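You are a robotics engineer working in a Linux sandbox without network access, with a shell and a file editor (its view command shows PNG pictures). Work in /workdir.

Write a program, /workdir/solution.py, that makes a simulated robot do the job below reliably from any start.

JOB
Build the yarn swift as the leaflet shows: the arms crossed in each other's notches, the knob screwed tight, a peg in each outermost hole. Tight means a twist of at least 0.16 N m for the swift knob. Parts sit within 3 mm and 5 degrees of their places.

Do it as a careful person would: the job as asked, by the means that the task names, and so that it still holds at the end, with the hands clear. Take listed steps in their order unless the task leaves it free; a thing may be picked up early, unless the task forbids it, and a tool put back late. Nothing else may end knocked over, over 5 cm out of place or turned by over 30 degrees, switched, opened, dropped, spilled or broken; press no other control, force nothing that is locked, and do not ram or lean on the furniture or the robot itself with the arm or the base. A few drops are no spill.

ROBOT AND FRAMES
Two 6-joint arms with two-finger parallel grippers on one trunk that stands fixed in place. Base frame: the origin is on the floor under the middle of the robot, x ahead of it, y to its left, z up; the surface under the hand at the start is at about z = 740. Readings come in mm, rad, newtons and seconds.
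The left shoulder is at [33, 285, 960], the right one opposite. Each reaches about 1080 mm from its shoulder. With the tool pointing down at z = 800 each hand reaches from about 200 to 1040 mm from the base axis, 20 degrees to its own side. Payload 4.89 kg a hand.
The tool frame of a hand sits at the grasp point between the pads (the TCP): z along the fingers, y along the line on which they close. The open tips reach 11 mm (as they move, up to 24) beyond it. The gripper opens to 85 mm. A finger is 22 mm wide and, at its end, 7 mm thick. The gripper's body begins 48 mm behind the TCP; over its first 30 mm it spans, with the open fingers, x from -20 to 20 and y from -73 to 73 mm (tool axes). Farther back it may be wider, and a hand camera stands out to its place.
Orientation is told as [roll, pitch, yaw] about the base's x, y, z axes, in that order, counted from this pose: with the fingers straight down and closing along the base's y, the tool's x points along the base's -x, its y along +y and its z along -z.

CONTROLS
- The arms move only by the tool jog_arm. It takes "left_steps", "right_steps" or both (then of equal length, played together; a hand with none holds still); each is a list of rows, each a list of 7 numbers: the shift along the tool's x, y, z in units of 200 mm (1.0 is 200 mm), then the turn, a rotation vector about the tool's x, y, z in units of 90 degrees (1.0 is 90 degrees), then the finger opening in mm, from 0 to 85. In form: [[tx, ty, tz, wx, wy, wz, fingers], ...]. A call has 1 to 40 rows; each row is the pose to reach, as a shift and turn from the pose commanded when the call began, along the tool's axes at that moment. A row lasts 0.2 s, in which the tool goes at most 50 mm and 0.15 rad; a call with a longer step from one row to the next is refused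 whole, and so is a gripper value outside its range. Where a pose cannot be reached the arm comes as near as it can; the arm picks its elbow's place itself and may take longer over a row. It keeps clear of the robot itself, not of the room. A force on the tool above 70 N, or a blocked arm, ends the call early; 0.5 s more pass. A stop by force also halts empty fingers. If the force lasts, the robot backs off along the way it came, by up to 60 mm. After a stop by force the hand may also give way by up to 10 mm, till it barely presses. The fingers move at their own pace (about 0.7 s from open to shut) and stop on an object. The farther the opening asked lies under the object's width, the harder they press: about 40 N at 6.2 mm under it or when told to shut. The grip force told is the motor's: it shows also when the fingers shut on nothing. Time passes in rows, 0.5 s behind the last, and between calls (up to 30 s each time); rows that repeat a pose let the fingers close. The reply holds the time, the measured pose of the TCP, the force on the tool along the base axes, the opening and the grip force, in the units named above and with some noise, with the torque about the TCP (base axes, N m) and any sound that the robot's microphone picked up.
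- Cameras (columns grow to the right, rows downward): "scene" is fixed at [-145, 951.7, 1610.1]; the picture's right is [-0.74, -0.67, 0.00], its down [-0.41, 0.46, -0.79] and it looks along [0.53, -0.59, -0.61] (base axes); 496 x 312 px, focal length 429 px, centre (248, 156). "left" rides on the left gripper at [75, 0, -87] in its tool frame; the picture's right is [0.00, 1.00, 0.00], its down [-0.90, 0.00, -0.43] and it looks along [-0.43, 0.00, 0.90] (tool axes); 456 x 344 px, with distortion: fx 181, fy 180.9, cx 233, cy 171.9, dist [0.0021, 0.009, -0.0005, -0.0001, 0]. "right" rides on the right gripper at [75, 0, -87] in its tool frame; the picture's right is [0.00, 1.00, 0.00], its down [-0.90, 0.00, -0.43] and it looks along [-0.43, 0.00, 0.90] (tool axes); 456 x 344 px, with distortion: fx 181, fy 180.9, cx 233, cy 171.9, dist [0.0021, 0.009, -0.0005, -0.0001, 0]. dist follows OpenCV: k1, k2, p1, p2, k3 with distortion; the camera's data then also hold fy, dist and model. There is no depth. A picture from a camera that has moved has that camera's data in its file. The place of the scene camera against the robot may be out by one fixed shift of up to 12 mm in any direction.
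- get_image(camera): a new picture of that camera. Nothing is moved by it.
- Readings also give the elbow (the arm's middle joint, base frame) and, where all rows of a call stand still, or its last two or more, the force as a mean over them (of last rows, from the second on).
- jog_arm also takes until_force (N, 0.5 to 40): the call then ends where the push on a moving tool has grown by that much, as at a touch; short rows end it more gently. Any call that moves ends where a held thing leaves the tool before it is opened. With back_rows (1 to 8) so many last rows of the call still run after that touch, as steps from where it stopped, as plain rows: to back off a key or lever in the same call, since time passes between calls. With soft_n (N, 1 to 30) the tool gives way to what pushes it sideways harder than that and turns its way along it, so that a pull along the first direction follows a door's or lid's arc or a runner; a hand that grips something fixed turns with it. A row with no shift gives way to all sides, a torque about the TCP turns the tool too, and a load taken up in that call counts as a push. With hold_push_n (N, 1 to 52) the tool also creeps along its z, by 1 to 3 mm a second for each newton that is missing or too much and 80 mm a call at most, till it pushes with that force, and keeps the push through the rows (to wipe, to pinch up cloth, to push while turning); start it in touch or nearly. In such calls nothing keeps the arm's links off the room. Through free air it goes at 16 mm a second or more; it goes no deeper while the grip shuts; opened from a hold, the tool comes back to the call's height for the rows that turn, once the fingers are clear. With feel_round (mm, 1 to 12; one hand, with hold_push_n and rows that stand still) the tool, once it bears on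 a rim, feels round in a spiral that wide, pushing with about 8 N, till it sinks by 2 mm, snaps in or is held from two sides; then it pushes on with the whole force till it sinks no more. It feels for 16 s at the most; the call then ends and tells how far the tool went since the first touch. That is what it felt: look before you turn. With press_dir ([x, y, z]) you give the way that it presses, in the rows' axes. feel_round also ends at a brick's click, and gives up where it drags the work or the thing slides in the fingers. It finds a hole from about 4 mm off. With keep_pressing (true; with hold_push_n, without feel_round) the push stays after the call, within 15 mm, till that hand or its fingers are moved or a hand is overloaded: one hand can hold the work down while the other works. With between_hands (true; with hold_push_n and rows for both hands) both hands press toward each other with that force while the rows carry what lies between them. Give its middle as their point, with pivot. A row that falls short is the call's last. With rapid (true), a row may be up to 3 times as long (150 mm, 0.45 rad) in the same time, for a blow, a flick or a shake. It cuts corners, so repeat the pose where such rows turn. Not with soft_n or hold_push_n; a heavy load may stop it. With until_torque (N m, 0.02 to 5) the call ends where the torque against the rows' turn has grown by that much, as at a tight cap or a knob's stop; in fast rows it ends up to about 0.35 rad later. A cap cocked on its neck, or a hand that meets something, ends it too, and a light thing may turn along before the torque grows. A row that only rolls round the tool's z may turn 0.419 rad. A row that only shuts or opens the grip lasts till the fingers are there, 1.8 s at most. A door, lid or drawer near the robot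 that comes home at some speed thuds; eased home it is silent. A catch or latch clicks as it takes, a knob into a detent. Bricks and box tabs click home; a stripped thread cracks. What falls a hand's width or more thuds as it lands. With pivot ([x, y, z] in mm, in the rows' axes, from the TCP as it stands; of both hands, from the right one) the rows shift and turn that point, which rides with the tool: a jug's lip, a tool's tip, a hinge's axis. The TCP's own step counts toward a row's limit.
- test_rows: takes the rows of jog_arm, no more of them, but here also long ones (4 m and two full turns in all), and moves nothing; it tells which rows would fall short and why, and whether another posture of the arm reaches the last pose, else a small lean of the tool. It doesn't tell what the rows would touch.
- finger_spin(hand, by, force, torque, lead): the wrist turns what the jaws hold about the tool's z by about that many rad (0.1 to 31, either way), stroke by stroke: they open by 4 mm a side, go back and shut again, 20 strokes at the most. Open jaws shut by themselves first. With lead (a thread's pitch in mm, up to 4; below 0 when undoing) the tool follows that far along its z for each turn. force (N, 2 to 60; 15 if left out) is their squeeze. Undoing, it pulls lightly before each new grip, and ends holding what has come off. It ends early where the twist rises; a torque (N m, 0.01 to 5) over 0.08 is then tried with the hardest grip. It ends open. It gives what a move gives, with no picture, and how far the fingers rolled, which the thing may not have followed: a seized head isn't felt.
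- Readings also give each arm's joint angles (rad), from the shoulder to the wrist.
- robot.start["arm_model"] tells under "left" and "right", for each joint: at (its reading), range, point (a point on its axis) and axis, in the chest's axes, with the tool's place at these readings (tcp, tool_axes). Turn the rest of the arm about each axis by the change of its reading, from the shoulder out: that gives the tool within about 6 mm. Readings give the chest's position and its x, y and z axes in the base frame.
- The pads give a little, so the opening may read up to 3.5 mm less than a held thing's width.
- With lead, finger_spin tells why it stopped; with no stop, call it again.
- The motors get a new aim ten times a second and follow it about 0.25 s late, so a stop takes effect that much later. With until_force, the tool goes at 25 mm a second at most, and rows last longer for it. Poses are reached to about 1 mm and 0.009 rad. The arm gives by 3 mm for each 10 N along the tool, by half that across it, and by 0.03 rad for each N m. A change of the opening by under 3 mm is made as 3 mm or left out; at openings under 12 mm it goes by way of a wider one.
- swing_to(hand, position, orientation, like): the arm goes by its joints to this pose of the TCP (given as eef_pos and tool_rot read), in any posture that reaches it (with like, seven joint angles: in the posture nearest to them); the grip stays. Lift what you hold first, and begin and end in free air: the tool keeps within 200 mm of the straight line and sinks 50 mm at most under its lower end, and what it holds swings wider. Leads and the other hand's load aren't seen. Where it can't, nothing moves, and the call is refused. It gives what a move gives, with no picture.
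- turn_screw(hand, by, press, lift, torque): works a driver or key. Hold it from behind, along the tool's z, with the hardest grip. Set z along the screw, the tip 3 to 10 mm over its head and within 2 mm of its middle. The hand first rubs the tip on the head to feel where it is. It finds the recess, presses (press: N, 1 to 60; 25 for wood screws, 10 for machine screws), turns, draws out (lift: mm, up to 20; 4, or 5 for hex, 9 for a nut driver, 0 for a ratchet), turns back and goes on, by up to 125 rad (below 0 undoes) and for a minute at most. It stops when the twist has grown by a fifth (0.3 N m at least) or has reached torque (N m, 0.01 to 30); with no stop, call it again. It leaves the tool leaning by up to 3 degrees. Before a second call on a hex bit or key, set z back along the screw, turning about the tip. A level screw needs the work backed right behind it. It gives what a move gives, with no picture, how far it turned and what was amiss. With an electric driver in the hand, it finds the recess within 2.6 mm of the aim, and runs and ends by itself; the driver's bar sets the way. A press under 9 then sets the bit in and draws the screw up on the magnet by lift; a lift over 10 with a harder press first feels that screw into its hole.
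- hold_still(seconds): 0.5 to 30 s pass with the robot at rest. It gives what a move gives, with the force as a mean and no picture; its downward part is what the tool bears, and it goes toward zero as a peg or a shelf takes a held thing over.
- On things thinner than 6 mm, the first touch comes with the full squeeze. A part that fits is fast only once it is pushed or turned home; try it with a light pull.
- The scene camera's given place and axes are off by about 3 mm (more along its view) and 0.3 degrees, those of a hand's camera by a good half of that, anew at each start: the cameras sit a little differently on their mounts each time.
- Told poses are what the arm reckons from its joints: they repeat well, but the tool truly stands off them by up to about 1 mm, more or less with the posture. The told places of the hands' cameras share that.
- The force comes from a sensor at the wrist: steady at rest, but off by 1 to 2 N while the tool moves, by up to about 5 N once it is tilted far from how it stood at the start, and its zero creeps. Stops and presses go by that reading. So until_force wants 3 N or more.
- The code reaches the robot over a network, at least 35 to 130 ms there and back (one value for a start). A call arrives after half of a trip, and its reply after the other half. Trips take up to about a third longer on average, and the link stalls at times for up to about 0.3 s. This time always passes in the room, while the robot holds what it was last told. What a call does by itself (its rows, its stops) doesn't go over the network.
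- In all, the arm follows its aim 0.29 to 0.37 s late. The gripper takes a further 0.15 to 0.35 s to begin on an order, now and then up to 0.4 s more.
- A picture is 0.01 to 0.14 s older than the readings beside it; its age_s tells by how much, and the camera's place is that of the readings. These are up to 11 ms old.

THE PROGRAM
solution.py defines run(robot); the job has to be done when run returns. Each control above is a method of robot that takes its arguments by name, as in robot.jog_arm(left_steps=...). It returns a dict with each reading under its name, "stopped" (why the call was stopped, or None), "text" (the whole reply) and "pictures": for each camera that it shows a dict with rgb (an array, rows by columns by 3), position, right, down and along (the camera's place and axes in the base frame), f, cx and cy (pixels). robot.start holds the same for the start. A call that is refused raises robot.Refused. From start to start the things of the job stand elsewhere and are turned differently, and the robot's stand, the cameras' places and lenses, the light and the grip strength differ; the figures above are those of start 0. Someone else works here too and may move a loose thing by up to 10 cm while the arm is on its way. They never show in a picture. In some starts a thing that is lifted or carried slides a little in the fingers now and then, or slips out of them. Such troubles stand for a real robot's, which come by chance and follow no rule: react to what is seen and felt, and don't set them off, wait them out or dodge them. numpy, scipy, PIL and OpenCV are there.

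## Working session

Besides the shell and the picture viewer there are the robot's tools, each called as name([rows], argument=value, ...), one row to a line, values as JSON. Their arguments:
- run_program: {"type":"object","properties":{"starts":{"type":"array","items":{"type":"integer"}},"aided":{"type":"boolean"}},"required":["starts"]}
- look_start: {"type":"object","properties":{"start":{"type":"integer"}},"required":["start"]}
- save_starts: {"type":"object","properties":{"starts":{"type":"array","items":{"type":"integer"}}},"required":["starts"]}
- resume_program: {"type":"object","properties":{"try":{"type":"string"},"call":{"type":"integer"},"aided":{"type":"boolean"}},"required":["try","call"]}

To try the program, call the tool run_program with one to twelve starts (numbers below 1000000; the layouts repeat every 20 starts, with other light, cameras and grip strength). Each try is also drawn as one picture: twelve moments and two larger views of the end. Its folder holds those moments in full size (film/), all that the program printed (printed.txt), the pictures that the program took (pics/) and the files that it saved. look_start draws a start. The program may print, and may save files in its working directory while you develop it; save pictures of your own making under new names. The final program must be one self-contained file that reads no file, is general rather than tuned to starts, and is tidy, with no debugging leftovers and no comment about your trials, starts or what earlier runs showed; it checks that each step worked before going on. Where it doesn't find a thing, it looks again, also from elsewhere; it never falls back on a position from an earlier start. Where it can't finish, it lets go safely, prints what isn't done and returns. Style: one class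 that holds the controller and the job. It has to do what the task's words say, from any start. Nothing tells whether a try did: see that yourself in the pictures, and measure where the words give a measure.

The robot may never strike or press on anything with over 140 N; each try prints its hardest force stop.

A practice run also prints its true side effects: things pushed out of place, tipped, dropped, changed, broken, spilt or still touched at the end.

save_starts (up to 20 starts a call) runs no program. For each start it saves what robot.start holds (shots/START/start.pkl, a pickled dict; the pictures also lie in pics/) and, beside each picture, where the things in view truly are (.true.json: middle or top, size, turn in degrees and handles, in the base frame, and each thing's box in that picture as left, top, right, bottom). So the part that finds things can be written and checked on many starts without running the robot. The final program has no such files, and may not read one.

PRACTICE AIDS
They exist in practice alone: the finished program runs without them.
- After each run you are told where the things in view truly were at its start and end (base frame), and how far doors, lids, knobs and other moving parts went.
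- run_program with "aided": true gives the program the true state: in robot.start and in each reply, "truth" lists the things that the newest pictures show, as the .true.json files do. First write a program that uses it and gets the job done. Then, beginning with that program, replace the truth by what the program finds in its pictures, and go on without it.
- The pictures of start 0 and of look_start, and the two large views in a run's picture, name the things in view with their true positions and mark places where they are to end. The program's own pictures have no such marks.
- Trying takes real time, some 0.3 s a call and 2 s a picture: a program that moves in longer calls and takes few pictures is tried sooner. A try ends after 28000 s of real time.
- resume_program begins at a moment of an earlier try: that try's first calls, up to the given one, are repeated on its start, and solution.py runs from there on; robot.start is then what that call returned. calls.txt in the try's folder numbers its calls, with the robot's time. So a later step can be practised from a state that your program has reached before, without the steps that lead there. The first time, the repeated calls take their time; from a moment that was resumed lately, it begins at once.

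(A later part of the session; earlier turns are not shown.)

```bash
cd /workdir; sed -n 1,420p src/c_job.py
```

```text
# ---------------------------------------------------------------- the job

HANDS = ("left", "right")
ARM_BASES = {"left": np.array([60.0, 420.0]), "right": np.array([60.0, -420.0])}
REACH = 860
WRIST_YAWS = np.radians(np.arange(-120, 121, 15))
UPRIGHT = ("foot", "block")
ARMS = ("lower", "upper")
PEGS = tuple(f"peg {number}" for number in range(4))
SEATS = {"bush": 45, "lower": 57, "upper": 57, "washer": 75, "knob": 88.5}
STEPS = ("foot", *SEATS, "tightening", *PEGS, "last look")
SPINDLE_TOP = 93
KNOB_HOME = 81
THREAD_PITCH = 1.25
KNOB_TORQUE = 0.24
PEG_RADIUS = 160
PEG_DEPTH = 16
GREATEST_LEAN = 0.8
TRIES = 8


class Setback(Exception):
    """Something went wrong that a new attempt may mend."""


def usual_hand(name):
    return "left" if name in ("foot", *ARMS) else "right"


def other_hand(hand):
    return HANDS[1 - HANDS.index(hand)]


def downward(x, y, z, yaw=0.0, pitch=0.0):
    """A tool pose with the fingers down; a positive pitch raises the camera's side."""
    return level(x, y, z, yaw) @ DOWN @ pose_of(turn=(0, pitch, 0))


def raised(pose, height):
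    return pose_of(UP * height) @ pose


def descent(pose):
    """The last part of the way straight down to a pose."""
    return [raised(pose, height) for height in (45, 30, 15, 0)]


def distance(one, other):
    return np.linalg.norm(one[:3, 3] - other[:3, 3])


def lean_of(held):
    """How far the underside of a held thing is turned from the fingers' direction toward the camera."""
    return np.arctan2(-held[0, 2], -held[2, 2])


def between(start, end, share):
    """A pose on the way; the wrist goes round by way of its middle position."""
    first, last = (inverse(level(*pose[:3, 3], yaw_of(pose))) @ pose for pose in (start, end))
    lean = first @ pose_of(turn=share * turn_of(inverse(first) @ last))
    return level(*(start + share * (end - start))[:3, 3], yaw_of(start) + share * (yaw_of(end) - yaw_of(start))) @ lean


def path(poses, stride, turn):
    """Evenly spaced poses along straight lines through the given ones."""
    steps = []
    for start, end in zip(poses, poses[1:]):
        level_turn = abs(yaw_of(end) - yaw_of(start))
        lean = np.linalg.norm(turn_of(inverse(level(0, 0, 0, yaw_of(end) - yaw_of(start)) @ start) @ end))
        count = int(np.ceil(max(distance(start, end) / stride, 1.1 * np.hypot(level_turn, lean) / turn) - 1e-6))
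        steps += [between(start, end, (k + 1) / count) for k in range(count)]
    return steps or [poses[-1]]


def gap(points, pose, boxes):
    """The least distance from the points to boxes that are given in the frame of a pose."""
    local = place(inverse(pose), points)[:, None]
    outside = np.maximum(boxes[..., 0] - local, local - boxes[..., 1]).clip(0)
    return np.sqrt((outside ** 2).sum(-1).min(initial=1e6))


def tips_height(tool, width):
    return place(tool, lattice((-11, 11), (-width / 2, width / 2), [fingertip(width)]))[:, 2].min()


class SwiftBuilder:
    def __init__(self, robot):
        self.robot, self.reading = robot, robot.start
        self.aim = {hand: self.measured(hand) for hand in HANDS}
        self.opening = dict.fromkeys(HANDS, 85.0)
        self.told_mount = {hand: inverse(self.aim[hand]) @ camera_pose(robot.start["pictures"][hand]) for hand in HANDS}
        self.mount = dict(self.told_mount)
        self.calibrated = set()
        self.load = dict.fromkeys(HANDS)
        self.at = {}
        self.astray = set()
        self.done = set()
        self.table = self.clutter = self.direction = None
        self.holes = {}

    # ---- moving

    def measured(self, hand):
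        pose = pose_of(self.reading[hand + "_eef_pos"])
        pose[:3, :3] = Rotation.from_euler("xyz", self.reading[hand + "_tool_rot"]).as_matrix()
        return pose @ DOWN

    def rows(self, hand, poses):
        shifts = [inverse(self.aim[hand]) @ pose for pose in poses]
        return {hand + "_steps": [np.r_[shift[:3, 3] / 200, turn_of(shift) / (np.pi / 2), self.opening[hand]].tolist()
                                  for shift in shifts]}

    def move(self, hand, *poses, opening=None, stride=45, **options):
        """Moves a hand straight through the poses. Returns whether it got there."""
        if opening is not None:
            self.opening[hand] = opening
        steps = path([self.aim[hand], *poses], stride, 0.145) + [poses[-1]] if poses else [self.aim[hand]]
        for first in range(0, len(steps), 40):
            batch = steps[first:first + 40]
            self.reading = self.robot.jog_arm(**self.rows(hand, batch), **options)
            now = self.measured(hand)
            arrived = not self.reading["stopped"] and distance(now, batch[-1]) < 6
            self.aim[hand] = between(batch[-1], now, 0.35 if poses and not options else 0) if arrived else now
            self.check_hold(hand)
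            if not arrived:
                return False
        return True

    def check_hold(self, hand):
        load = self.load[hand]
        if load and ("left the tool" in (self.reading["stopped"] or "")
                     or abs(self.reading[hand + "_opening"] - shape_of(load.name).width + 1) > 4):
            self.load[hand], self.at[load.name] = None, self.aim[hand] @ load.pose
            self.astray.add(load.name)
            raise Setback(f"the {load.name} is not in the fingers")

    def feel(self, hand, pose, force):
        """Moves gently to a pose and returns how far short of it something was touched."""
        self.move(hand, pose, stride=5, until_force=force)
        return distance(self.measured(hand), pose)

    def follows(self, hand, poses):
        """Whether the arm can take the hand through these poses."""
        steps = path([self.aim[hand], *poses], 300, 0.9)
        return "fall short" not in self.robot.test_rows(**self.rows(hand, steps))["text"]

    def reaches(self, hand, pose, above=0):
        """Whether the hand can come down to a pose from that far above it."""
        if abs(yaw_of(pose)) > 2.25 or np.linalg.norm(place(pose, (0, 0, -140))[:2] - ARM_BASES[hand]) > REACH + 60:
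            return False
        self.make_way(hand)
        start = self.aim[hand]
        return self.follows(hand, [raised(start, max(0, min(pose[2, 3] + above, 920) - start[2, 3])), raised(pose, above), pose])

    def obstacles(self, *ignored):
        return np.vstack([place(pose, shape_of(name).bulk) for name, pose in self.at.items()
                          if name not in ignored and name not in self.astray] + [np.zeros((1, 3))])

    def clearance(self, hand, poses, points, opening=None):
        """How near the gripper and its load come to the points at any of the poses."""
        boxes, load, least = gripper_boxes(self.opening[hand] if opening is None else opening), self.load[hand], 100.0
        if load:
            boxes, bulk = gripper_boxes(shape_of(load.name).width), shape_of(load.name).bulk
            hull = np.stack([bulk.min(0), bulk.max(0)], -1)[None]
        for pose in poses:
            near = points[np.linalg.norm(points[:, :2] - pose[:2, 3], axis=1) < 330]
            least = min(least, gap(near, pose, boxes), gap(near, pose @ load.pose, hull) if load else least)
        return least

    def headroom(self, hand, pose):
        """How far the finger tips and the load are above the table at a pose."""
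        load = self.load[hand]
        lowest = place(pose @ load.pose, shape_of(load.name).bulk)[:, 2].min() if load else np.inf
        return min(lowest, tips_height(pose, shape_of(load.name).width if load else self.opening[hand])) - TABLE

    def route(self, hand, goal):
        """The lowest way to a pose that keeps clear of all that is known: up, across and down."""
        start, points, ways = self.aim[hand], self.obstacles(), []
        if np.linalg.norm((goal - start)[:2, 3]) + 100 * np.linalg.norm(turn_of(inverse(start) @ goal)) < 6:
            return [goal]
        low, high = sorted((start[2, 3], goal[2, 3]))
        for height in np.r_[np.arange(high, max(high + 1, 1090), 20), np.arange(high - 20, low, -20)]:
            first, last = (raised(pose, max(0, height - pose[2, 3])) for pose in (start, goal))
            turned, moved = last.copy(), first.copy()
            turned[:3, 3], moved[:3, 3] = first[:3, 3], last[:3, 3]
            for across in ([first, last], [first, turned, last], [first, moved, last]):
                steps = path(across, 20, 0.1)
                room = min(self.clearance(hand, steps, points), *(self.headroom(hand, step) for step in steps))
                if room <= 14:
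                    ways.append((room, across + [goal]))
                elif self.follows(hand, across + [goal]):
                    return across + [goal]
        for room, way in sorted(ways, key=lambda way: -way[0]):
            if room > 1 and self.follows(hand, way):
                return way
        raise Setback(f"the {hand} hand has no clear way")

    def travel(self, hand, goal, opening=None):
        self.make_way(hand)
        if not self.move(hand, *self.route(hand, goal), opening=opening):
            raise Setback(f"the {hand} hand was held up on its way")

    def park(self, hand):
        rest = downward(330, ARM_BASES[hand][1] * 1.45, 1040)
        if distance(self.aim[hand], rest) > 20:
            self.move(hand, *self.route(hand, rest))

    def make_way(self, hand):
        self.park(other_hand(hand))

    def choose(self, hand, poses, points, above, costs=0.0, opening=None):
        """Of several tool poses, one in reach with room round it that takes little turning, and that room."""
        room = np.array([self.clearance(hand, descent(pose), points, opening) for pose in poses])
        turning = np.array([abs(yaw_of(pose) - yaw_of(self.aim[hand])) + abs(yaw_of(pose)) for pose in poses])
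        for index in np.argsort(costs + 1.5 * turning - np.minimum(room, 30) + 20 * (6 - room).clip(0) + 500 * (room < 1))[:90]:
            if self.reaches(hand, poses[index], above):
                return poses[index], room[index]
        raise Setback(f"a place is out of the {hand} hand's reach")

    # ---- seeing

    def look(self, hand):
        picture = self.robot.get_image(camera=hand)["pictures"][hand]
        return make_view(picture, self.measured(hand), self.mount[hand], self.reading[hand + "_opening"])

    def without(self, view, names):
        for name in set(names) & set(self.at) - self.astray:
            view = masked(view, shape_of(name).pieces, self.at[name])
        return view

    def survey(self, rows=(430, 640), height=1100):
        """Pictures of the whole table from both hands."""
        views = []
        for hand in HANDS:
            self.move(hand, raised(self.aim[hand], max(0, 1040 - self.aim[hand][2, 3])))
        for x in rows:
            for hand, y in sorted((("left", 250), ("right", -280)), key=lambda stand: abs(self.aim[stand[0]][1, 3] - stand[1] * 2), reverse=True):
                self.move(hand, downward(x, y, height), opening=85)
                views.append(self.look(hand))
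        return views

    def circle(self, hand, x, y, stations):
        """Pictures of a place from all round; a station is a yaw, a height and a step toward the camera."""
        views = []
        for yaw, height, step in stations:
            goals = (downward(x, y, TABLE + height + extra, yaw) @ pose_of((step, 0, 0)) for extra in (0, 40, 80))
            goal = next((goal for goal in goals if self.clearance(hand, [goal], self.obstacles(), 85) > 10), None)
            if goal is not None and self.reaches(hand, goal):
                self.travel(hand, goal, opening=85)
                views.append(self.look(hand))
        return views

    def inset(self, points):
        """How far inside the table's edges the points lie."""
        return -(points[..., :2] @ self.table[:, :2].T + self.table[:, 2]).max(-1)

    def spot(self, views, name, middle=(600, 0), span=(400, 680), z=TABLE, avoid=(), false_leads=()):
        """The best match for a thing on the table: its rough pose and the score."""
        shape = shape_of(name)
        pattern = block_pattern(SOCKETS[[PEGS.index(peg) for peg in self.in_block()]]) if name == "block" and self.in_block() else shape.pattern
        found = match(views, pattern, shape.yaws, middle, np.array(span), z, cell=2.0 if shape.spacing < 2 else 3.0)
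        score = found.score.ravel() - (self.inset(found.places) < 5)
        if "leaflet" in self.at:
            behind = place(inverse(self.at["leaflet"]), found.places)
            score -= np.where(np.abs(behind[:, 1]) < 220, 1.0, 0.003 * behind[:, 0]) * (behind[:, 0] > 0)
        for other in set(avoid) & set(self.at):
            score -= (np.abs(place(inverse(self.at[other]), found.places)[:, :2]) < (shape_of(other).bulk[:, 0].max(), 28)).all(1)
        for lead in false_leads:
            score -= np.linalg.norm(found.places[:, :2] - lead, axis=1) < 50
        best = score.argmax()
        return Record(pose=level(*found.places[best], found.yaw.ravel()[best]), score=score[best])

    def take_stock(self):
        """Finds the table and everything on it, from further places too if something is missing."""
        views, xs, ys = [], np.arange(150, 1100, 5.0), np.arange(-900, 900, 5.0)
        places = lattice(xs, ys, [TABLE])[:, :2]
        for rows, height in (((430, 640), 1100), ((530, 740), 1060), ((360, 600), 1140)):
            views += self.survey(rows, height)
            bare = np.max([chart([view], "table", TABLE, xs, ys)[0] for view in views], axis=0) > 0.5
            solid = cv2.morphologyEx(bare.astype(np.uint8), cv2.MORPH_OPEN, np.ones((7, 7)))
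            self.table, self.at, missing = ConvexHull(places[solid.ravel() > 0]).equations, {}, []
            for name in ("leaflet", "foot", *ARMS, "block", "board", "bush", "washer", "knob"):
                found = self.spot(views, name, z=TABLE + 16 * (name == "washer"), avoid={"upper": ["lower"], "board": ["block"]}.get(name, ()))
                if found.score > 0.5:
                    self.at[name] = found.pose
                elif name != "board":
                    missing.append(name)
            if not missing:
                break
        else:
            raise Setback("not found: " + ", ".join(missing))
        self.at.update({peg: self.socket(peg) for peg in PEGS})
        if np.less(*(max(notch_depth(view, self.at[name]) for view in views) for name in ARMS)):
            self.at["lower"], self.at["upper"] = self.at["upper"], self.at["lower"]
        covered = places[~bare.ravel()]
        self.clutter = covered[cKDTree(self.obstacles()[:, :2]).query(covered)[0] > 20]

    def socket(self, peg):
        return level(*place(self.at["block"], (SOCKETS[PEGS.index(peg)], 0, 7)))

    def in_block(self):
        return [peg for peg in PEGS if peg in self.at and peg not in self.astray and distance(self.at[peg], self.socket(peg)) < 5]

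    def note(self, name, pose):
        """Keeps a thing's new pose; what stands on it goes along."""
        riders = self.in_block() if name == "block" else self.done & set(self.at) - {name} if name == "foot" else []
        if name == "block":
            pose = pose @ level(0, 0, 0, np.pi * round((yaw_of(self.at[name]) - yaw_of(pose)) / np.pi))
        if name == "foot":
            pose = level(*pose[:2, 3], TABLE)
        for rider in riders:
            self.at[rider] = pose @ inverse(self.at[name]) @ self.at[rider]
        self.at[name] = pose
        self.astray.discard(name)

    def in_front_of(self, name, z):
        """The things that may hide a thing whose underside is at this height, or be taken for it."""
        if name == "block":
            return self.in_block() + list(self.cross())
        alike = ARMS if name in ARMS else PEGS if name in PEGS else ()
        above = [part for part in self.done if part in self.at and self.at[part][2, 3] > z + 3]
        return {*alike, *above} - {name}

    def measure(self, view, name):
        """Fits a thing that is about where it was to a view. Returns whether it is there."""
        shape, pose = shape_of(name), self.at[name]
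        view = self.without(view, self.in_front_of(name, place(pose, shape.bulk)[:, 2].min()))
        flat = name not in UPRIGHT and tilt_of(pose) < 0.02 and pose[2, 3] < TABLE + 17
        spread = (4, 4, 4 * flat, 0, 0, 0.04)
        shifts = (0, -8, 8) if name in ARMS else (0,)
        found = best_fit([view], shape, [pose @ pose_of((shift, 0, 0)) for shift in shifts], spread, 7)
        print(name, "measured", np.round(found.pose[:3, 3], 1), round(found.quality, 2))
        if found.quality < shape.quality:
            return False
        if flat:
            pose, eye = found.pose, view.camera[:3, 3]
            support = min((TABLE, TABLE + 8, TABLE + 16), key=lambda z: abs(z - pose[2, 3]))
            pose[:3, 3] += (pose[:3, 3] - eye) * (support - pose[2, 3]) / (pose[2, 3] - eye[2])
            found = fit([view], shape, pose, (2, 2, 0, 0, 0, 0.04), 3)
        self.note(name, found.pose)
        return True

    def afloat(self, name, pose):
        """Whether a thing at this pose would be sunk in the table or have nothing to rest on."""
        bulk = place(pose, shape_of(name).bulk)
        height = bulk[:, 2].min() - TABLE
        return height < -5 or height > 6 and cKDTree(self.obstacles(name)).query(bulk)[0].min() > 9

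    def leads(self, views, name, heights, *area, **options):
        """For each height at which a thing may lie, the views of what is there and its best match; best first."""
        leads = []
        for z in TABLE + np.array((0,) if name in UPRIGHT else heights):
            clear = [self.without(view, self.in_front_of(name, z)) for view in views]
            leads.append(Record(views=clear, **vars(self.spot(clear, name, *area, z, **options))))
        return sorted(leads, key=lambda lead: -lead.score)

    def identify(self, views, name, near):
        """The best fit for a thing close to a place, however it lies and whatever it lies on."""
        shape, fits = shape_of(name), []
        shifts = (0, -12, 12, -24, 24) if name in ARMS else (0, -5, 5) if name in PEGS else (0,)
        for lead in self.leads(views, name, (0, 9, 18, 36, 57, 66, 75), near, 60)[:3]:
            if name in UPRIGHT:
                fits += [fit([view], shape, lead.pose, (4, 4, 0, 0, 0, 0.05), 6) for view in lead.views]
                continue
            for tilt in shape.tilts:
                turns = [0] if np.sin(tilt) < 0.1 else (0, np.pi) if name in PEGS else np.arange(12) * np.pi / 6
                for turn, shift, lean in product(turns, shifts, (0, 0.15)):
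                    found = fit(lead.views, shape, resting(shape, lead.pose @ level(shift, 0, 0, turn), tilt), (4, 4, 4, lean, lean, 0.15), 6)
                    found.quality -= 0.07 * (lean > 0) + 0.25 * self.afloat(name, found.pose)
                    fits.append(found)
        found = max(fits, key=lambda found: found.quality)
        print(name, "identified", np.round(found.pose[:3, 3], 1), np.round(found.pose[:3, 2], 2), round(found.quality, 2))
        return found

    def search(self, name):
        """Looks for a thing that has left its place: round there, under the cross, and all over the table."""
        self.astray.add(name)
        last = self.at[name][:2, 3]
        for stage in ("near", "table", "under"):
            hand = self.nearest_hand(last)
            if stage == "under" and (name == "foot" or not self.turn_cross(hand, lambda turn: 40 * min(abs(turn), 0.5))):
                break
            views = self.survey((360, 540, 720)) if stage == "table" else self.circle(hand, *last, [(0, 280, 30), (1.2, 280, 30)])
            area, false_leads = ((600, 0), (400, 680)) if stage == "table" else (last, 240), []
            while views and len(false_leads) < (4 if stage == "table" else 2):
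                lead = self.leads(views, name, (0, 18, 72), *area, false_leads=false_leads)[0]
                print(name, "searched", stage, np.round(lead.pose[:3, 3]), round(float(lead.score), 2))
                if lead.score < (0.25 if stage == "table" else 0.45):
                    break
                near, height = lead.pose[:2, 3], 200 if name in ARMS else 150
                close = self.circle(self.nearest_hand(near), *near, [(yaw, height, 0) for yaw in (1.8, 0, -1.8)])
                found = self.identify(close or views, name, near)
                if found.quality > 0.8 * shape_of(name).quality:
                    return self.note(name, found.pose)
                false_leads.append(near)
            if name in PEGS and shows_peg(views, self.socket(name)):
                return self.note(name, self.socket(name))
        raise Setback(f"the {name} was not found")

    def nearest_hand(self, xy):
        """A calibrated hand that can look at a place."""
        return min(self.calibrated or HANDS, key=lambda hand: np.linalg.norm(xy - ARM_BASES[hand]))

    def calibrate(self, hand):
        """Finds how the hand's camera really sits, from views of the foot's rim all round."""
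        shape = SHAPES["foot"]
        self.locate(hand, "foot")
        x, y, _ = self.at["foot"][:3, 3]
        views = self.circle(hand, x, y, ((0, 135, 0), (-1.7, 135, 0), (-1.7, 250, -30), (1.7, 250, 40), (1.7, 135, 0)))
        if len(views) < 3:
            raise Setback(f"the {hand} hand cannot go round the foot")
        edges = [find_edges(view, shape, fit([view], shape, self.at["foot"], (5, 5, 3, 0, 0, 0), 8).pose, 2) for view in views]

        def mount(change):
            return self.told_mount[hand] @ pose_of(change[:3], change[3:6])

        def residuals(change):
            for edge in edges:
```

```bash
cd /workdir; sed -n 421,900p src/c_job.py
```

```text
                edge.view.camera = edge.view.tool @ mount(change)
            return np.concatenate([misses(edge, level(x + change[6], y + change[7], TABLE)) - change[8] for edge in edges])

        change, spread = np.zeros(9), np.array([2, 2, 3, 0.004, 0.004, 0.004, 5, 5, 0.2])
        weight = 0.1 * np.concatenate([edge.weight for edge in edges])
        for tolerance in (5, 1.5):
            change = solve(residuals, weight, spread, change, tolerance)
        if np.percentile(np.abs(residuals(change)), 85) > 0.9:
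            raise Setback(f"the {hand} camera's views of the foot do not agree")
        self.mount[hand] = mount(change)
        self.calibrated.add(hand)
        self.note("foot", level(x + change[6], y + change[7], TABLE))

    def find_foot(self, view):
        """Measures the foot in a view. Returns whether it is about where it was."""
        found = fit([self.without(view, self.in_front_of("foot", TABLE))], SHAPES["foot"], self.at["foot"], (3, 3, 0, 0, 0, 0), 6)
        print("foot seen", np.round(found.pose[:2, 3], 1), round(found.quality, 2))
        if found.quality > 0.6:
            self.note("foot", found.pose)
        return found.quality > 0.6

    def find_arm(self, view, name):
        """Measures how far an arm on the spindle has turned. Returns whether it was made out."""
        view = self.without(view, self.done - {"foot", "bush", name})
        hub = level(*self.at["foot"][:2, 3], TABLE + SEATS[name], yaw_of(self.at[name]))
        widest = 45 if "upper" in self.done else 90
        for turn in sorted(np.radians(np.arange(-widest, widest, 3)), key=abs):
            found = fit([view], SHAPES[name], hub @ level(0, 0, 0, turn), (0.7, 0.7, 0.4, 0.003, 0.006, 0.05), 6)
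            if found.quality > 0.85 * SHAPES[name].quality:
                print(name, "seen", np.round((found.pose - hub)[:3, 3], 1), round(np.degrees(yaw_of(inverse(hub) @ found.pose)), 1), round(found.quality, 2))
                self.at.update(self.cross(yaw_of(inverse(hub) @ found.pose)))
                self.at[name] = found.pose
                return True
        return False

    def swing(self, turn):
        """The motion of a turn about the spindle."""
        hub = level(*self.at["foot"][:3, 3])
        return hub @ level(0, 0, 0, turn) @ inverse(hub)

    def cross(self, turn=0.0):
        """The poses that the arms on the spindle and their pegs would have after a turn."""
        return {part: self.swing(turn) @ self.at[part] for part in ARMS + PEGS if part in self.done}

    def check_load(self, hand):
        """Finds where the load sits in the fingers. Returns the view without it."""
        view, load = self.look(hand), self.load[hand]
        shape, pads = shape_of(load.name), view.tool @ pose_of((0, 0, 15))
        pose = view.tool @ load.pose
        found = fit([view], shape, pose, (0.8, 1, 3, 0.003, 0.015, 0.003), 3, pads)
        slides = [pose_of((x, 0, z), (0, lean, 0)) for x, z in ((0, 0), (-3, 0), (3, 0), (0, 5)) for lean in (0, -0.1, 0.1)]
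        slid = best_fit([view], shape, [pads @ slide @ inverse(pads) @ pose for slide in slides], (3, 1, 4, 0.06, 0.1, 0.01), 3, pads)
        print(load.name, "in hand", np.round((inverse(view.tool) @ found.pose)[:3, 3] - load.pose[:3, 3], 1), round(found.quality, 2),
              np.round((inverse(view.tool) @ slid.pose)[:3, 3] - load.pose[:3, 3], 1), np.round(np.degrees((inverse(view.tool) @ slid.pose)[:2, 2]), 1), round(slid.quality, 2))
        if slid.quality > found.quality + (0.025 if load.name in ARMS else 0.1):
            found = slid
        load.pose, load.quality = inverse(view.tool) @ found.pose, found.quality
        return masked(view, shape.pieces, found.pose)

    # ---- handling

    def grasps(self, name):
        """The tool poses that would hold a thing where it lies."""
        pose, shape = self.at[name], shape_of(name)
        tilt, toward = tilt_of(pose), np.arctan2(pose[1, 2], pose[0, 2])
        if name in ARMS:
            return [pose @ level(0, 0, 0, flip) @ pose_of(shape.hold + UP * shape.depth) @ DOWN for flip in (0, np.pi)]
        if np.sin(tilt) < 0.15:
            turns = [(yaw, pitch) for yaw in WRIST_YAWS for pitch in ((0, 0.12, 0.25, 0.45) if tilt < 1 else (0, GREATEST_LEAN))]
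        else:
            turns = [(toward, min(tilt, GREATEST_LEAN)), (toward, min(tilt, 0.4)), (toward, 0),
                     (toward + np.pi, 0), (toward + np.pi, -min(tilt, 0.4))]
        floor = max(TABLE + 0.8, place(pose, shape.bulk)[:, 2].min() - 2.5)
        tools = [downward(*place(pose, shape.hold), *turn) @ pose_of((0, 0, -shape.depth)) for turn in turns]
        return [raised(tool, max(0, floor - tips_height(tool, shape.width))) for tool in tools]

    def best_grasp(self, hand, name, *ignored):
        grasps, shape = self.grasps(name), shape_of(name)
        points = self.obstacles(name, *ignored)
        points = points[points[:, 2] > place(self.at[name], shape.bulk)[:, 2].min() + 2]
        leans = np.array([abs(lean_of(inverse(grasp) @ self.at[name])) for grasp in grasps])
        return self.choose(hand, grasps, points, 100, 100 * np.minimum(leans, 0.3) + 60 * leans, shape.width + 18)

    def hand_for(self, name):
        """The hand on the thing's usual side, or the other one if only that reaches it."""
        usual = usual_hand(name)
        return usual if any(self.reaches(usual, grasp, 100) for grasp in self.grasps(name)) else other_hand(usual)

    def locate(self, hand, name):
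        """Measures a thing from above and then from close by. Returns the grasp that the hand ends over."""
        opening = shape_of(name).width + 18
        for _ in range(5):
            sought = "block" if name in self.in_block() else name
            for height in (130, 75 if name == "foot" else 62 if sought == "block" else 45):
                grasp, room = self.best_grasp(hand, name)
                if room < 3 and height < 100 and self.uncover(hand, name):
                    break
                if room < 1 and height < 100:
                    raise Setback(f"there is no room to grasp the {name}")
                self.travel(hand, raised(grasp, height), opening)
                before = self.at[name]
                if not self.measure(self.look(hand), sought):
                    self.search(sought)
                    break
            else:
                if np.linalg.norm((before - self.at[name])[:2, 3]) < 5:
                    return min(self.grasps(name), key=lambda other: np.linalg.norm(turn_of(inverse(grasp) @ other)))
        raise Setback(f"the {name} could not be got at")

    def uncover(self, hand, name):
        """Turns the cross if that makes room to grasp a thing. Returns whether it did."""
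        approaches = [descent(grasp) for grasp in self.grasps(name)]

        def room(turn):
            points = np.vstack([place(pose, shape_of(part).bulk) for part, pose in self.cross(turn).items()])
            return min(35, max(self.clearance(hand, poses, points, shape_of(name).width + 18) for poses in approaches))

        return self.turn_cross(hand, room)

    def turn_cross(self, hand, merit):
        """Leads the cross round to the turn of most merit that nothing blocks. Returns whether it did."""
        arms = [name for name in ARMS if name in self.done]
        if not arms:
            return False
        others, merits = cKDTree(self.obstacles(*self.done)), {0.0: merit(0.0) + 3}
        for side in (-1, 1):
            for turn in side * np.arange(0.1, 1.2, 0.1):
                if min(others.query(place(pose, shape_of(part).bulk))[0].min() for part, pose in self.cross(turn).items()) < 18:
                    break
                merits[turn] = merit(turn) - abs(turn)
        turn = max(merits, key=merits.get)
        print("turn cross", round(turn, 2), round(merits[0], 1), round(merits[turn], 1))
        if not turn:
            return False
        for _ in range(2):
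            forks = [self.at[name] @ level(side * 80, 0, 0, flip) @ pose_of(UP * 29) @ DOWN
                     for name, side, flip in product(arms, (-1, 1), (0, np.pi))]
            strain = np.array([100.0 * (abs(yaw_of(fork) + turn) > 2.2) for fork in forks])
            fork, _ = self.choose(hand, forks, self.obstacles(*arms), 70, strain, 48)
            self.travel(hand, raised(fork, 70), 48)
            self.find_swift(hand, self.look(hand), arms[-1])
        if self.feel(hand, fork, 4) < 3:
            self.move(hand, opening=33)
            self.move(hand, *(self.swing(share * turn) @ fork for share in np.linspace(0.1, 1, 10)), until_force=8)
            self.at.update(self.cross(yaw_of(self.aim[hand]) - yaw_of(fork)))
            self.move(hand, opening=48)
        self.move(hand, raised(self.aim[hand], 70))
        self.find_swift(hand, self.look(hand), arms[-1])
        return True

    def pick(self, hand, name):
        shape, grasp = shape_of(name), self.locate(hand, name)
        self.move(hand, raised(grasp, self.aim[hand][2, 3] - grasp[2, 3]))
        if self.feel(hand, grasp, 6) > 3:
            self.move(hand, raised(self.aim[hand], 60))
            self.astray.add(name)
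            raise Setback(f"the fingers met something on their way to the {name}")
        self.move(hand, opening=0)
        pose = self.at.pop(name)
        held = inverse(grasp) @ pose
        held[::2, 3] = (inverse(self.measured(hand)) @ pose)[::2, 3]
        self.load[hand] = Record(name=name, pose=held, quality=1.0)
        try:
            self.check_hold(hand)
        except Setback:
            self.move(hand, opening=shape.width + 18)
            self.move(hand, raised(self.aim[hand], 60))
            raise
        self.move(hand, raised(self.aim[hand], 24), stride=8)

    def release(self, hand):
        load, self.load[hand] = self.load[hand], None
        self.at[load.name] = self.measured(hand) @ load.pose
        self.move(hand, opening=shape_of(load.name).width + 18)
        self.move(hand, raised(self.aim[hand], 65))

    def free_room(self, sites, *ignored):
        """How far each of these places on the table is from all that stands there."""
        return cKDTree(np.vstack([self.clutter, self.obstacles(*ignored)[:, :2]])).query(sites)[0]

    def put_down(self, hand):
        """Lays the load on a free place, as nearly upright as the hand can lean; a peg goes back to the block."""
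        load = self.load[hand]
        shape, lean = shape_of(load.name), lean_of(load.pose)
        if load.name in PEGS and abs(lean) < 0.5:
            goals = [self.socket(load.name) @ level(0, 0, 0, yaw) @ inverse(load.pose) for yaw in WRIST_YAWS]
            goal, _ = self.choose(hand, goals, self.obstacles("block"), 30)
        else:
            tilt = next((tilt for tilt in shape.tilts if abs(lean) - tilt < GREATEST_LEAN + 0.05), shape.tilts[-1])
            pitch = np.clip(np.copysign(tilt, lean) - lean, -0.5, GREATEST_LEAN)
            yaws = WRIST_YAWS[::2] if not tilt else (-0.5, 0, 0.5) if lean > 0 else (-2.1, 2.1)
            height = -self.headroom(hand, downward(0, 0, 0, 0, pitch))
            sites = lattice(np.arange(320, 760, 30), np.arange(-510, 511, 30), [0])[:, :2]
            spans = np.array([np.linalg.norm(sites - ARM_BASES[user], axis=1) for user in (hand, usual_hand(load.name))])
            costs = ((110 - np.minimum(self.free_room(sites), self.inset(sites))).clip(0) + np.abs(spans - 540).max(0).clip(180) / 2
                     + 0.03 * np.linalg.norm(sites - self.aim[hand][:2, 3], axis=1))
            order = np.argsort(costs)[:25]
            goals = [downward(*sites[index], height, yaw, pitch) for index in order for yaw in yaws]
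            goal, _ = self.choose(hand, goals, self.obstacles(), 30, np.repeat(costs[order], len(yaws)))
        self.travel(hand, raised(goal, 30))
        self.feel(hand, raised(goal, -2), 4)
        self.release(hand)
        if not (load.name in PEGS and abs(lean) < 0.5):
            self.astray.add(load.name)

    # ---- the steps

    def plan(self, movable):
        """Chooses the foot's place and the lower arm's direction so that the cross has room."""
        here = self.at["foot"][:2, 3]
        steps = np.arange(-260, 261, 10) if movable else [0]
        sites = here + lattice(steps, steps, [0])[:, :2]
        moves = np.linalg.norm(sites - here, axis=1)
        cost = (moves > 0) * (30 + 0.15 * moves + 4 * (100 - self.free_room(sites, "foot")).clip(0))
        cost += 4 * (np.linalg.norm(sites - ARM_BASES["left"], axis=1) - REACH + 50).clip(0)

        def crowding(name, margin, direction):
            points = place(self.at[name], shape_of(name).bulk)
            points = points[np.abs(points[:, 2] - TABLE - 60) < 10] if name == "leaflet" else points
            offset = np.unique(np.round(points[:, :2] / 10), axis=0) * 10 - sites[:, None]
            along, across = np.abs(offset @ direction), offset @ (-direction[1], direction[0])
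            room = np.hypot((along - 165).clip(0), across).min(1)
            return (margin - room).clip(0) + 0.02 * (2 * margin - room).clip(0)

        def exposure(ends):
            overreach = np.linalg.norm(ends - ARM_BASES["right"], axis=1) - REACH + 10
            return 3 * overreach.clip(0) + 0.4 * (50 - self.inset(ends)).clip(0)

        margins = {"leaflet": 55, "knob": 55, "washer": 55, **dict.fromkeys(PEGS, 65)}
        yaws = np.radians(np.arange(0, 180, 5))
        directions = np.c_[np.cos(yaws), np.sin(yaws)]
        bars = np.array([sum(2 * crowding(name, margin, direction) for name, margin in margins.items())
                         + sum(exposure(sites + side * PEG_RADIUS * direction) for side in (-1, 1)) for direction in directions])
        total = cost + bars + np.roll(bars, len(yaws) // 2, axis=0) + [3 * crowding("upper", 45, direction) for direction in directions]
        turn, site = np.unravel_index(total.argmin(), total.shape)
        print("plan", np.round(here), np.round(sites[site]), np.degrees(yaws[turn]), round(total.min(), 1))
        self.direction = yaws[turn]
        return sites[site]

    def stand_foot(self):
        """Calibrates both cameras on the foot and stands it where the cross has room."""
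        for hand in HANDS:
            if hand not in self.calibrated:
                self.calibrate(hand)
            site = self.plan(movable=True)
            if np.linalg.norm(site - self.at["foot"][:2, 3]) > 5:
                carrier = "left" if hand == "left" else self.hand_for("foot")
                self.pick(carrier, "foot")
                goals = [level(*site, TABLE, yaw) @ inverse(self.load[carrier].pose) for yaw in WRIST_YAWS]
                goal, _ = self.choose(carrier, goals, self.obstacles(), 20)
                self.travel(carrier, raised(goal, 16))
                self.feel(carrier, raised(goal, -1), 8)
                self.release(carrier)
                self.locate(carrier, "foot")

    def seat(self, name):
        """The pose that a part is to have on the swift."""
        if name in PEGS:
            carrier, side = self.holes[name]
            return level(*place(self.at[carrier], (side * PEG_RADIUS, 0, 18 - PEG_DEPTH)))
        yaw = self.direction if name == "lower" else yaw_of(self.at["lower"]) + np.pi / 2 if name == "upper" else 0
        return level(*self.at["foot"][:2, 3], TABLE + SEATS[name], yaw)

    def carrier(self, name):
        """The arm whose direction decides a part's seat, if any."""
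        return self.holes[name][0] if name in PEGS else "lower" if name == "upper" else None

    def find_swift(self, hand, view, arm):
        """Measures the foot, and an arm on it if one is named; looks from higher up if they have moved."""
        for attempt in range(3):
            foot_seen = self.find_foot(view)
            if self.find_arm(view, arm) if arm and (foot_seen or not attempt) else foot_seen:
                return
            self.move(hand, raised(self.aim[hand], max(0, 1000 - self.aim[hand][2, 3])))
            view = self.check_load(hand) if self.load[hand] else self.look(hand)
            rough = self.spot([view], "foot", self.at["foot"][:2, 3], 150)
            if rough.score > 0.3:
                self.note("foot", rough.pose)
        self.astray.add("foot")
        raise Setback("the swift is not where it was")

    def seatings(self, name, held):
        """The tool poses that would bring a held part to its seat."""
        if name in ARMS:
            return [self.seat(name) @ level(0, 0, 0, flip) @ inverse(held) for flip in (0, np.pi)]
        tool = self.seat(name) @ inverse(held)
        return [self.seat(name) @ level(0, 0, 0, yaw - yaw_of(tool)) @ inverse(held) for yaw in WRIST_YAWS]

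    def hiding(self, tool):
        """A cost for a tool pose at a peg hole that grows as the gripper comes between the camera and the hub."""
        ahead = place(inverse(level(*tool[:3, 3], yaw_of(tool))), self.at["foot"][:3, 3])[0] / PEG_RADIUS
        return 30 * max(ahead - 0.15, 0) + 4 * max(-ahead - 0.6, 0)

    def insert(self, hand):
        """Lowers the load onto its seat by touch, aiming anew by a picture for each try."""
        load = self.load[hand]
        name = load.name
        height = PEG_DEPTH + 9 if name in PEGS else SPINDLE_TOP + 6 - SEATS[name]
        force, allowed = (4, 3) if name in PEGS else (6, 2) if name == "knob" else (10, 4)
        nudges = [(0, 0), (0, 0), (1.2, 0), (-1.2, 0), (2.4, 0), (-2.4, 0), (0, 1), (0, -1)]
        for _ in range(12):
            goals = self.seatings(name, load.pose)
            costs = np.array([self.hiding(goal) for goal in goals]) if name in PEGS else 0.0
            goal, _ = self.choose(hand, goals, self.obstacles("foot", "bush", "washer", *ARMS * (name not in ARMS)), height, costs)
            self.travel(hand, raised(goal, height))
            view = self.check_load(hand)
            if load.quality < 0.8 * shape_of(name).quality:
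                raise Setback(f"the {name} was not made out in the fingers")
            self.find_swift(hand, view, self.carrier(name))
            goal = min(self.seatings(name, load.pose), key=lambda pose: abs(yaw_of(pose) - yaw_of(goal)))
            print("correction", np.round(raised(goal, height)[:3, 3] - self.aim[hand][:3, 3], 1))
            if distance(raised(goal, height), self.aim[hand]) > 5:
                continue
            goal = pose_of(place(level(0, 0, 0, yaw_of(goal)), (*nudges.pop(0), 0))) @ goal
            self.move(hand, raised(goal, height))
            for _ in range(1 if name in PEGS else 3):
                short = self.feel(hand, raised(goal, -1.5), force) - 1.5
                print("short", round(short, 1), self.reading[hand + "_ft_force"], bool(self.reading["stopped"]))
                if not allowed <= short < height - 11:
                    break
            if short < allowed and (name not in PEGS or self.in_hole(hand, name)):
                return
            self.move(hand, raised(self.aim[hand], height - short), stride=10)
            if not nudges:
                break
        raise Setback(f"the {name} would not go into its place")

    def in_hole(self, hand, peg):
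        """Whether a lowered peg went into its hole rather than pushing the arm's end down."""
        carrier, side = self.holes[peg]
        view = self.without(self.look(hand), self.done - {"foot", "bush", carrier})
        pose = view.tool @ self.load[hand].pose
        found = fit([masked(view, SHAPES["peg"].pieces, pose)], SHAPES[carrier], self.at[carrier], (0.7, 0.7, 0.4, 0.01, 0.03, 0.02), 6)
        offset = place(inverse(found.pose) @ pose, (0, 0, 0)) - (side * PEG_RADIUS, 0, 18 - PEG_DEPTH)
        print("in hole", np.round(offset, 1), round(found.quality, 2))
        return found.quality > 0.6 and np.linalg.norm(offset[:2]) < 4 and offset[2] < 6

    def count_pegs(self):
        """Looks which holes hold a peg; the pegs that are still to come get the other ones."""
        hand = self.nearest_hand(self.at["foot"][:2, 3])
        views = self.circle(hand, *self.at["foot"][:2, 3], [(yaw, 290, 0) for yaw in (1.3, -1.3, 0)])
        self.find_swift(hand, self.look(hand), "upper")
        filled = [self.holes[peg] for peg in PEGS if shows_peg(views, self.seat(peg))]
        print("pegs counted", len(filled))
        self.holes = dict(zip(PEGS, sorted(self.holes.values(), key=lambda hole: hole not in filled)))
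        for peg in PEGS:
            if self.holes[peg] in filled:
                self.note(peg, self.seat(peg))
                self.done.add(peg)
            elif peg in self.done:
                self.astray.add(peg)
                self.done.remove(peg)

    def sits(self, hand, name, height=None):
        """Checks in a picture, or a second one, that a part sits on its seat."""
        shape = shape_of(name)
        for turn in (0, 1.2):
            seat, yaw = self.seat(name), yaw_of(self.aim[hand])
            over = place(seat, shape.hold * UP + UP * (shape.depth + 65))
            goals = [downward(*over, wrapped(yaw + side * turn)) for side in (-1, 1)] + [downward(*over)]
            self.travel(hand, self.choose(hand, goals, self.obstacles(name), 0, np.array([0, 0, 30]))[0])
            view = self.look(hand)
            self.find_swift(hand, masked(view, shape.pieces, seat), self.carrier(name))
            seat = self.seat(name) if height is None else level(*seat[:2, 3], TABLE + height)
            found = fit([view], shape, seat, (1.5, 1.5, 3, 0.02, 0.02, 0.02), 4)
            offset = (found.pose - seat)[:3, 3]
            print(name, "sits", np.round(offset, 1), round(np.degrees(tilt_of(found.pose)), 1), round(found.quality, 2))
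            if found.quality > 0.85 * shape.quality and np.linalg.norm(offset[:2]) < 3 and abs(offset[2]) < 3.6 and tilt_of(found.pose) < 0.08:
                self.note(name, level(*seat[:3, 3], yaw_of(found.pose)))
                return True
        return False

    def add(self, name):
        """Fetches a part and puts it on its seat."""
        if name in self.astray:
            if np.linalg.norm((self.at[name] - self.seat(name))[:2, 3]) < 12 and self.sits(usual_hand(name), name):
                return
            self.search(name)
        if name == "lower":
            self.plan(movable=False)
        hand = self.hand_for(name)
        if name in PEGS:
            self.turn_cross(hand, lambda turn: -max(REACH, np.linalg.norm((self.swing(turn) @ self.seat(name))[:2, 3] - ARM_BASES[hand])))
        self.pick(hand, name)
        lean = lean_of(self.load[hand].pose)
        if not -0.3 < lean < (GREATEST_LEAN + 0.1 if name in PEGS else 0.5):
            print("turning over", lean)
            self.put_down(hand)
            raise Setback(f"the {name} had to be turned over")
        self.insert(hand)
        self.release(hand)
        if not self.sits(hand, name):
            self.astray.add(name)
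            raise Setback(f"the {name} does not sit on its seat")

    def tighten(self):
        """Screws the knob down till the twist rises, and checks that it has gone home."""
        hand, shape = "right", SHAPES["knob"]
        x, y, z = self.at["knob"][:3, 3]
        grip = shape.hold[2] + shape.depth
        self.travel(hand, downward(x, y, z + grip + 40), shape.width + 18)
        self.feel(hand, downward(x, y, z + grip), 6)
        rolled = 0.0
        while rolled < 50:
            self.reading = self.robot.finger_spin(hand=hand, by=8.4 if rolled < 30 else 4.2, force=15, torque=KNOB_TORQUE, lead=THREAD_PITCH)
            self.aim[hand], self.opening[hand] = self.measured(hand), self.reading[hand + "_opening"]
            rolled += self.reading["fingers rolled"]
            reason = self.reading["stopped"] or ""
            print("spin", round(rolled, 1), self.reading[hand + "_eef_pos"], self.reading[hand + "_tool_rot"], reason)
            if reason:
                break
            height = max(z - rolled * THREAD_PITCH / (2 * np.pi), TABLE + KNOB_HOME)
            self.move(hand, downward(x, y, height + grip, yaw_of(self.aim[hand])))
        self.move(hand, opening=shape.width + 18)
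        self.move(hand, raised(self.aim[hand], 65))
        if not self.sits(hand, "knob", KNOB_HOME):
            if not self.sits(hand, "knob", (KNOB_HOME + SEATS["knob"]) / 2 + 1):
                self.done.remove("knob")
                self.astray.add("knob")
            raise Setback("the knob has not gone home")
        if "torque asked" not in reason:
            raise Setback("the knob is not tight")
        self.find_swift(hand, self.look(hand), "upper")
        holes = [(carrier, side) for carrier in ARMS for side in (-1, 1)]
        holes.sort(key=lambda hole: -distance(self.at[hole[0]] @ pose_of((hole[1] * PEG_RADIUS, 0, 0)), self.at["block"]))
        self.holes = dict(zip(PEGS, holes))

    def do(self, step, again):
        for hand in HANDS:
            if self.load[hand]:
                self.put_down(hand)
        if self.clutter is None:
            self.take_stock()
        if "foot" in self.astray:
            self.search("foot")
        if step == "last look" or step in PEGS and again:
            self.count_pegs()
            if step != self.next_step():
                return
        if step == "foot":
            self.stand_foot()
        elif step == "tightening":
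            self.tighten()
        elif step != "last look":
            self.add(step)
        self.done.add(step)

    def next_step(self):
        return next((step for step in STEPS if step not in self.done), None)

    def build(self):
        tries = []
        while step := self.next_step():
            if tries.count(step) == TRIES:
                print("Stopped. Not done:", ", ".join(step for step in STEPS if step not in self.done))
                break
            try:
                self.do(step, step in tries)
            except (Setback, self.robot.Refused) as trouble:
                print("SETBACK", step, trouble)
            tries.append(step)
        for hand in HANDS:
            try:
                if self.load[hand]:
                    self.put_down(hand)
            except (Setback, self.robot.Refused):
                if self.load[hand]:
                    self.feel(hand, raised(self.aim[hand], -self.headroom(hand, self.aim[hand])), 4)
                    self.release(hand)
            self.park(hand)


def run(robot):
    SwiftBuilder(robot).build()
```

```bash
cd /workdir; for s in 84 89; do echo == $s; sed -n '/-- lower/,$p' runs/022_start$s/log.txt | cut -c1-220 | head -50; done
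```

```text
== 84
-- lower t 105.0 call 102
plan [585.  81.] [585.  81.] 0.0 2.5
v23lc109 lower measured [447.9 131.2 739.6] 0.98
v24lc112 lower measured [448.  131.2 739.9] 0.96
  DROP lower 9 17
SETBACK lower the lower is not in the fingers
-- lower t 127.8 call 119
v25lc123 v26lc127 lower searched near [469. 162. 740.] 0.97
v27lc131 v28lc135 v29lc139 lower identified [471.1 161.9 739.9] [-0.12  0.11  0.99] 0.74
plan [585.  81.] [585.  81.] 0.0 2.5
v30lc144 lower measured [471.4 162.1 739.9] 0.88
v31lc147 lower measured [471.  161.9 739.9] 0.78
v32lc151 v33lc155 lower searched near [468. 162. 740.] 0.96
v34lc159 v35lc163 v36lc167 lower identified [471.2 161.9 739.9] [-0.12  0.12  0.99] 0.74
v37lc171 lower measured [471.3 161.9 739.9] 0.87
v38lc174 lower measured [471.3 161.9 739.9] 0.78
v39lc178 v40lc182 lower searched near [468. 162. 740.] 0.96
v41lc186 v42lc190 v43lc194 lower identified [471.3 161.8 740.1] [-0.13  0.12  0.98] 0.74
v44lc198 lower measured [471.2 162.  740.1] 0.87
v45lc201 lower measured [471.3 161.8 740.1] 0.79
v46lc205 v47lc209 lower searched near [468. 162. 740.] 0.96
v48lc213 v49lc217 v50lc221 lower identified [471.3 161.8 740.2] [-0.12  0.12  0.99] 0.73
v51lc225 lower measured [471.2 162.  740.2] 0.88
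v52lc228 lower measured [471.1 161.8 740.2] 0.77
v53lc232 v54lc236 lower searched near [471. 165. 740.] 0.96
v55lc240 v56lc244 v57lc248 lower identified [471.2 162.  739.9] [-0.12  0.11  0.99] 0.75
v58lc252 lower measured [471.1 162.4 739.9] 0.87
v59lc255 lower measured [471.  162.1 739.9] 0.78
v60lc259 v61lc263 lower searched near [471. 162. 740.] 0.96
v62lc267 v63lc271 v64lc275 lower identified [471.  161.9 739.9] [-0.11  0.11  0.99] 0.75
SETBACK lower the lower could not be got at
-- lower t 323.4 call 275
plan [585.  81.] [585.  81.] 0.0 2.5
v65lc280 lower measured [470.8 161.9 739.9] 0.88
v66lc283 lower measured [470.7 162.  739.9] 0.78
v67lc287 v68lc291 lower searched near [471. 165. 740.] 0.96
v69lc295 v70lc299 v71lc303 lower identified [471.1 161.7 739.7] [-0.13  0.12  0.98] 0.75
v72lc307 lower measured [471.3 162.  739.8] 0.86
v73lc310 lower measured [471.3 161.8 739.8] 0.79
v74lc314 v75lc318 lower searched near [468. 162. 740.] 0.96
v76lc322 v77lc326 v78lc330 lower identified [471.3 161.8 740.2] [-0.12  0.12  0.99] 0.75
v79lc334 lower measured [471.2 162.  740.2] 0.86
v80lc337 lower measured [471.3 161.8 740.2] 0.78
v81lc341 v82lc345 lower searched near [468. 162. 740.] 0.96
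v83lc349 v84lc353 v85lc357 lower identified [471.3 161.9 739.9] [-0.12  0.12  0.99] 0.75
v86lc361 lower measured [471.2 162.2 739.9] 0.86
v87lc364 lower measured [471.2 161.9 739.9] 0.77
v88lc368 v89lc372 lower searched near [471. 162. 740.] 0.95
v90lc376 v91lc380 v92lc384 lower identified [471.  162.2 739.9] [-0.1   0.1   0.99] 0.74
v93lc388 lower measured [470.8 162.2 739.9] 0.89
== 89
-- lower t 105.4 call 102
plan [615. -12.] [615. -12.] 25.0 12.7
v23lc109 lower measured [524.9 184.7 739.5] 0.98
v24lc112 lower measured [525.  184.5 739.7] 0.96
  DROP lower 5 10
SETBACK lower the lower is not in the fingers
-- lower t 126.2 call 119
v25lc122 foot seen [613.7 -11.8] 1.0
lower sits [-1.5 -0.9 -2.2] 0.0 0.12
v26lc126 foot seen [613.9 -11.5] 1.0
lower sits [-0.7  1.  -0.6] 0.4 0.07
v27rc132 v28rc136 lower searched near [576. 105. 740.] 0.96
v29lc142 v30lc146 v31lc150 lower identified [573.1 105.7 739.6] [0. 0. 1.] 0.78
plan [614. -11.] [614. -11.] 25.0 10.6
v32lc155 lower measured [572.9 106.  739.7] 0.92
v33lc158 lower measured [573.4 105.8 740.1] 0.81
v34lc162 v35lc166 lower searched near [573. 103. 740.] 0.96
v36lc170 v37lc174 v38lc178 lower identified [573.3 105.8 739.6] [-0.  0.  1.] 0.78
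v39lc182 lower measured [573.4 105.8 739.8] 0.92
v40lc185 lower measured [573.3 105.5 740.1] 0.81
v41lc189 v42lc193 lower searched near [573. 106. 740.] 0.95
v43lc197 v44lc201 v45lc205 lower identified [573.3 105.8 739.7] [-0.  0.  1.] 0.76
v46lc209 lower measured [573.2 105.9 739.9] 0.91
v47lc212 lower measured [573.1 105.8 739.7] 0.82
v48lc216 v49lc220 lower searched near [576. 106. 740.] 0.95
v50lc224 v51lc228 v52lc232 lower identified [574.  104.  739.6] [-0.03  0.1   0.99] 0.77
v53lc236 lower measured [574.  104.1 739.5] 0.9
v54lc239 lower measured [573.9 103.8 739.5] 0.78
v55lc243 v56lc247 lower searched near [574. 104. 740.] 0.96
v57lc251 v58lc255 v59lc259 lower identified [573.1 105.8 739.6] [0. 0. 1.] 0.77
v60lc263 lower measured [573.1 105.8 739.9] 0.91
v61lc266 lower measured [573.3 105.7 740.1] 0.82
v62lc270 v63lc274 lower searched near [573. 106. 740.] 0.95
v64lc278 v65lc282 v66lc286 lower identified [573.1 105.6 739.9] [0. 0. 1.] 0.77
SETBACK lower the lower could not be got at
-- lower t 329.2 call 286
plan [614. -11.] [614. -11.] 25.0 10.6
v67lc291 lower measured [572.9 106.1 739.8] 0.92
v68lc294 lower measured [573.4 105.6 740.2] 0.82
v69lc298 v70lc302 lower searched near [573. 103. 740.] 0.95
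v71lc306 v72lc310 v73lc314 lower identified [573.3 105.6 739.9] [0. 0. 1.] 0.77
v74lc318 lower measured [573.2 105.7 740. ] 0.92
v75lc321 lower measured [573.3 105.4 739.9] 0.82
v76lc325 v77lc329 lower searched near [573. 103. 740.] 0.95
v78lc333 v79lc337 v80lc341 lower identified [573.1 105.6 739.7] [-0.  0.  1.] 0.78
v81lc345 lower measured [573.1 105.5 739.5] 0.91
v82lc348 lower measured [573.4 105.4 740. ] 0.82
v83lc352 v84lc356 lower searched near [576. 106. 740.] 0.95
v85lc360 v86lc364 v87lc368 lower identified [573.2 106.  739.5] [0. 0. 1.] 0.76
v88lc372 lower measured [573.  105.8 739.8] 0.92
```

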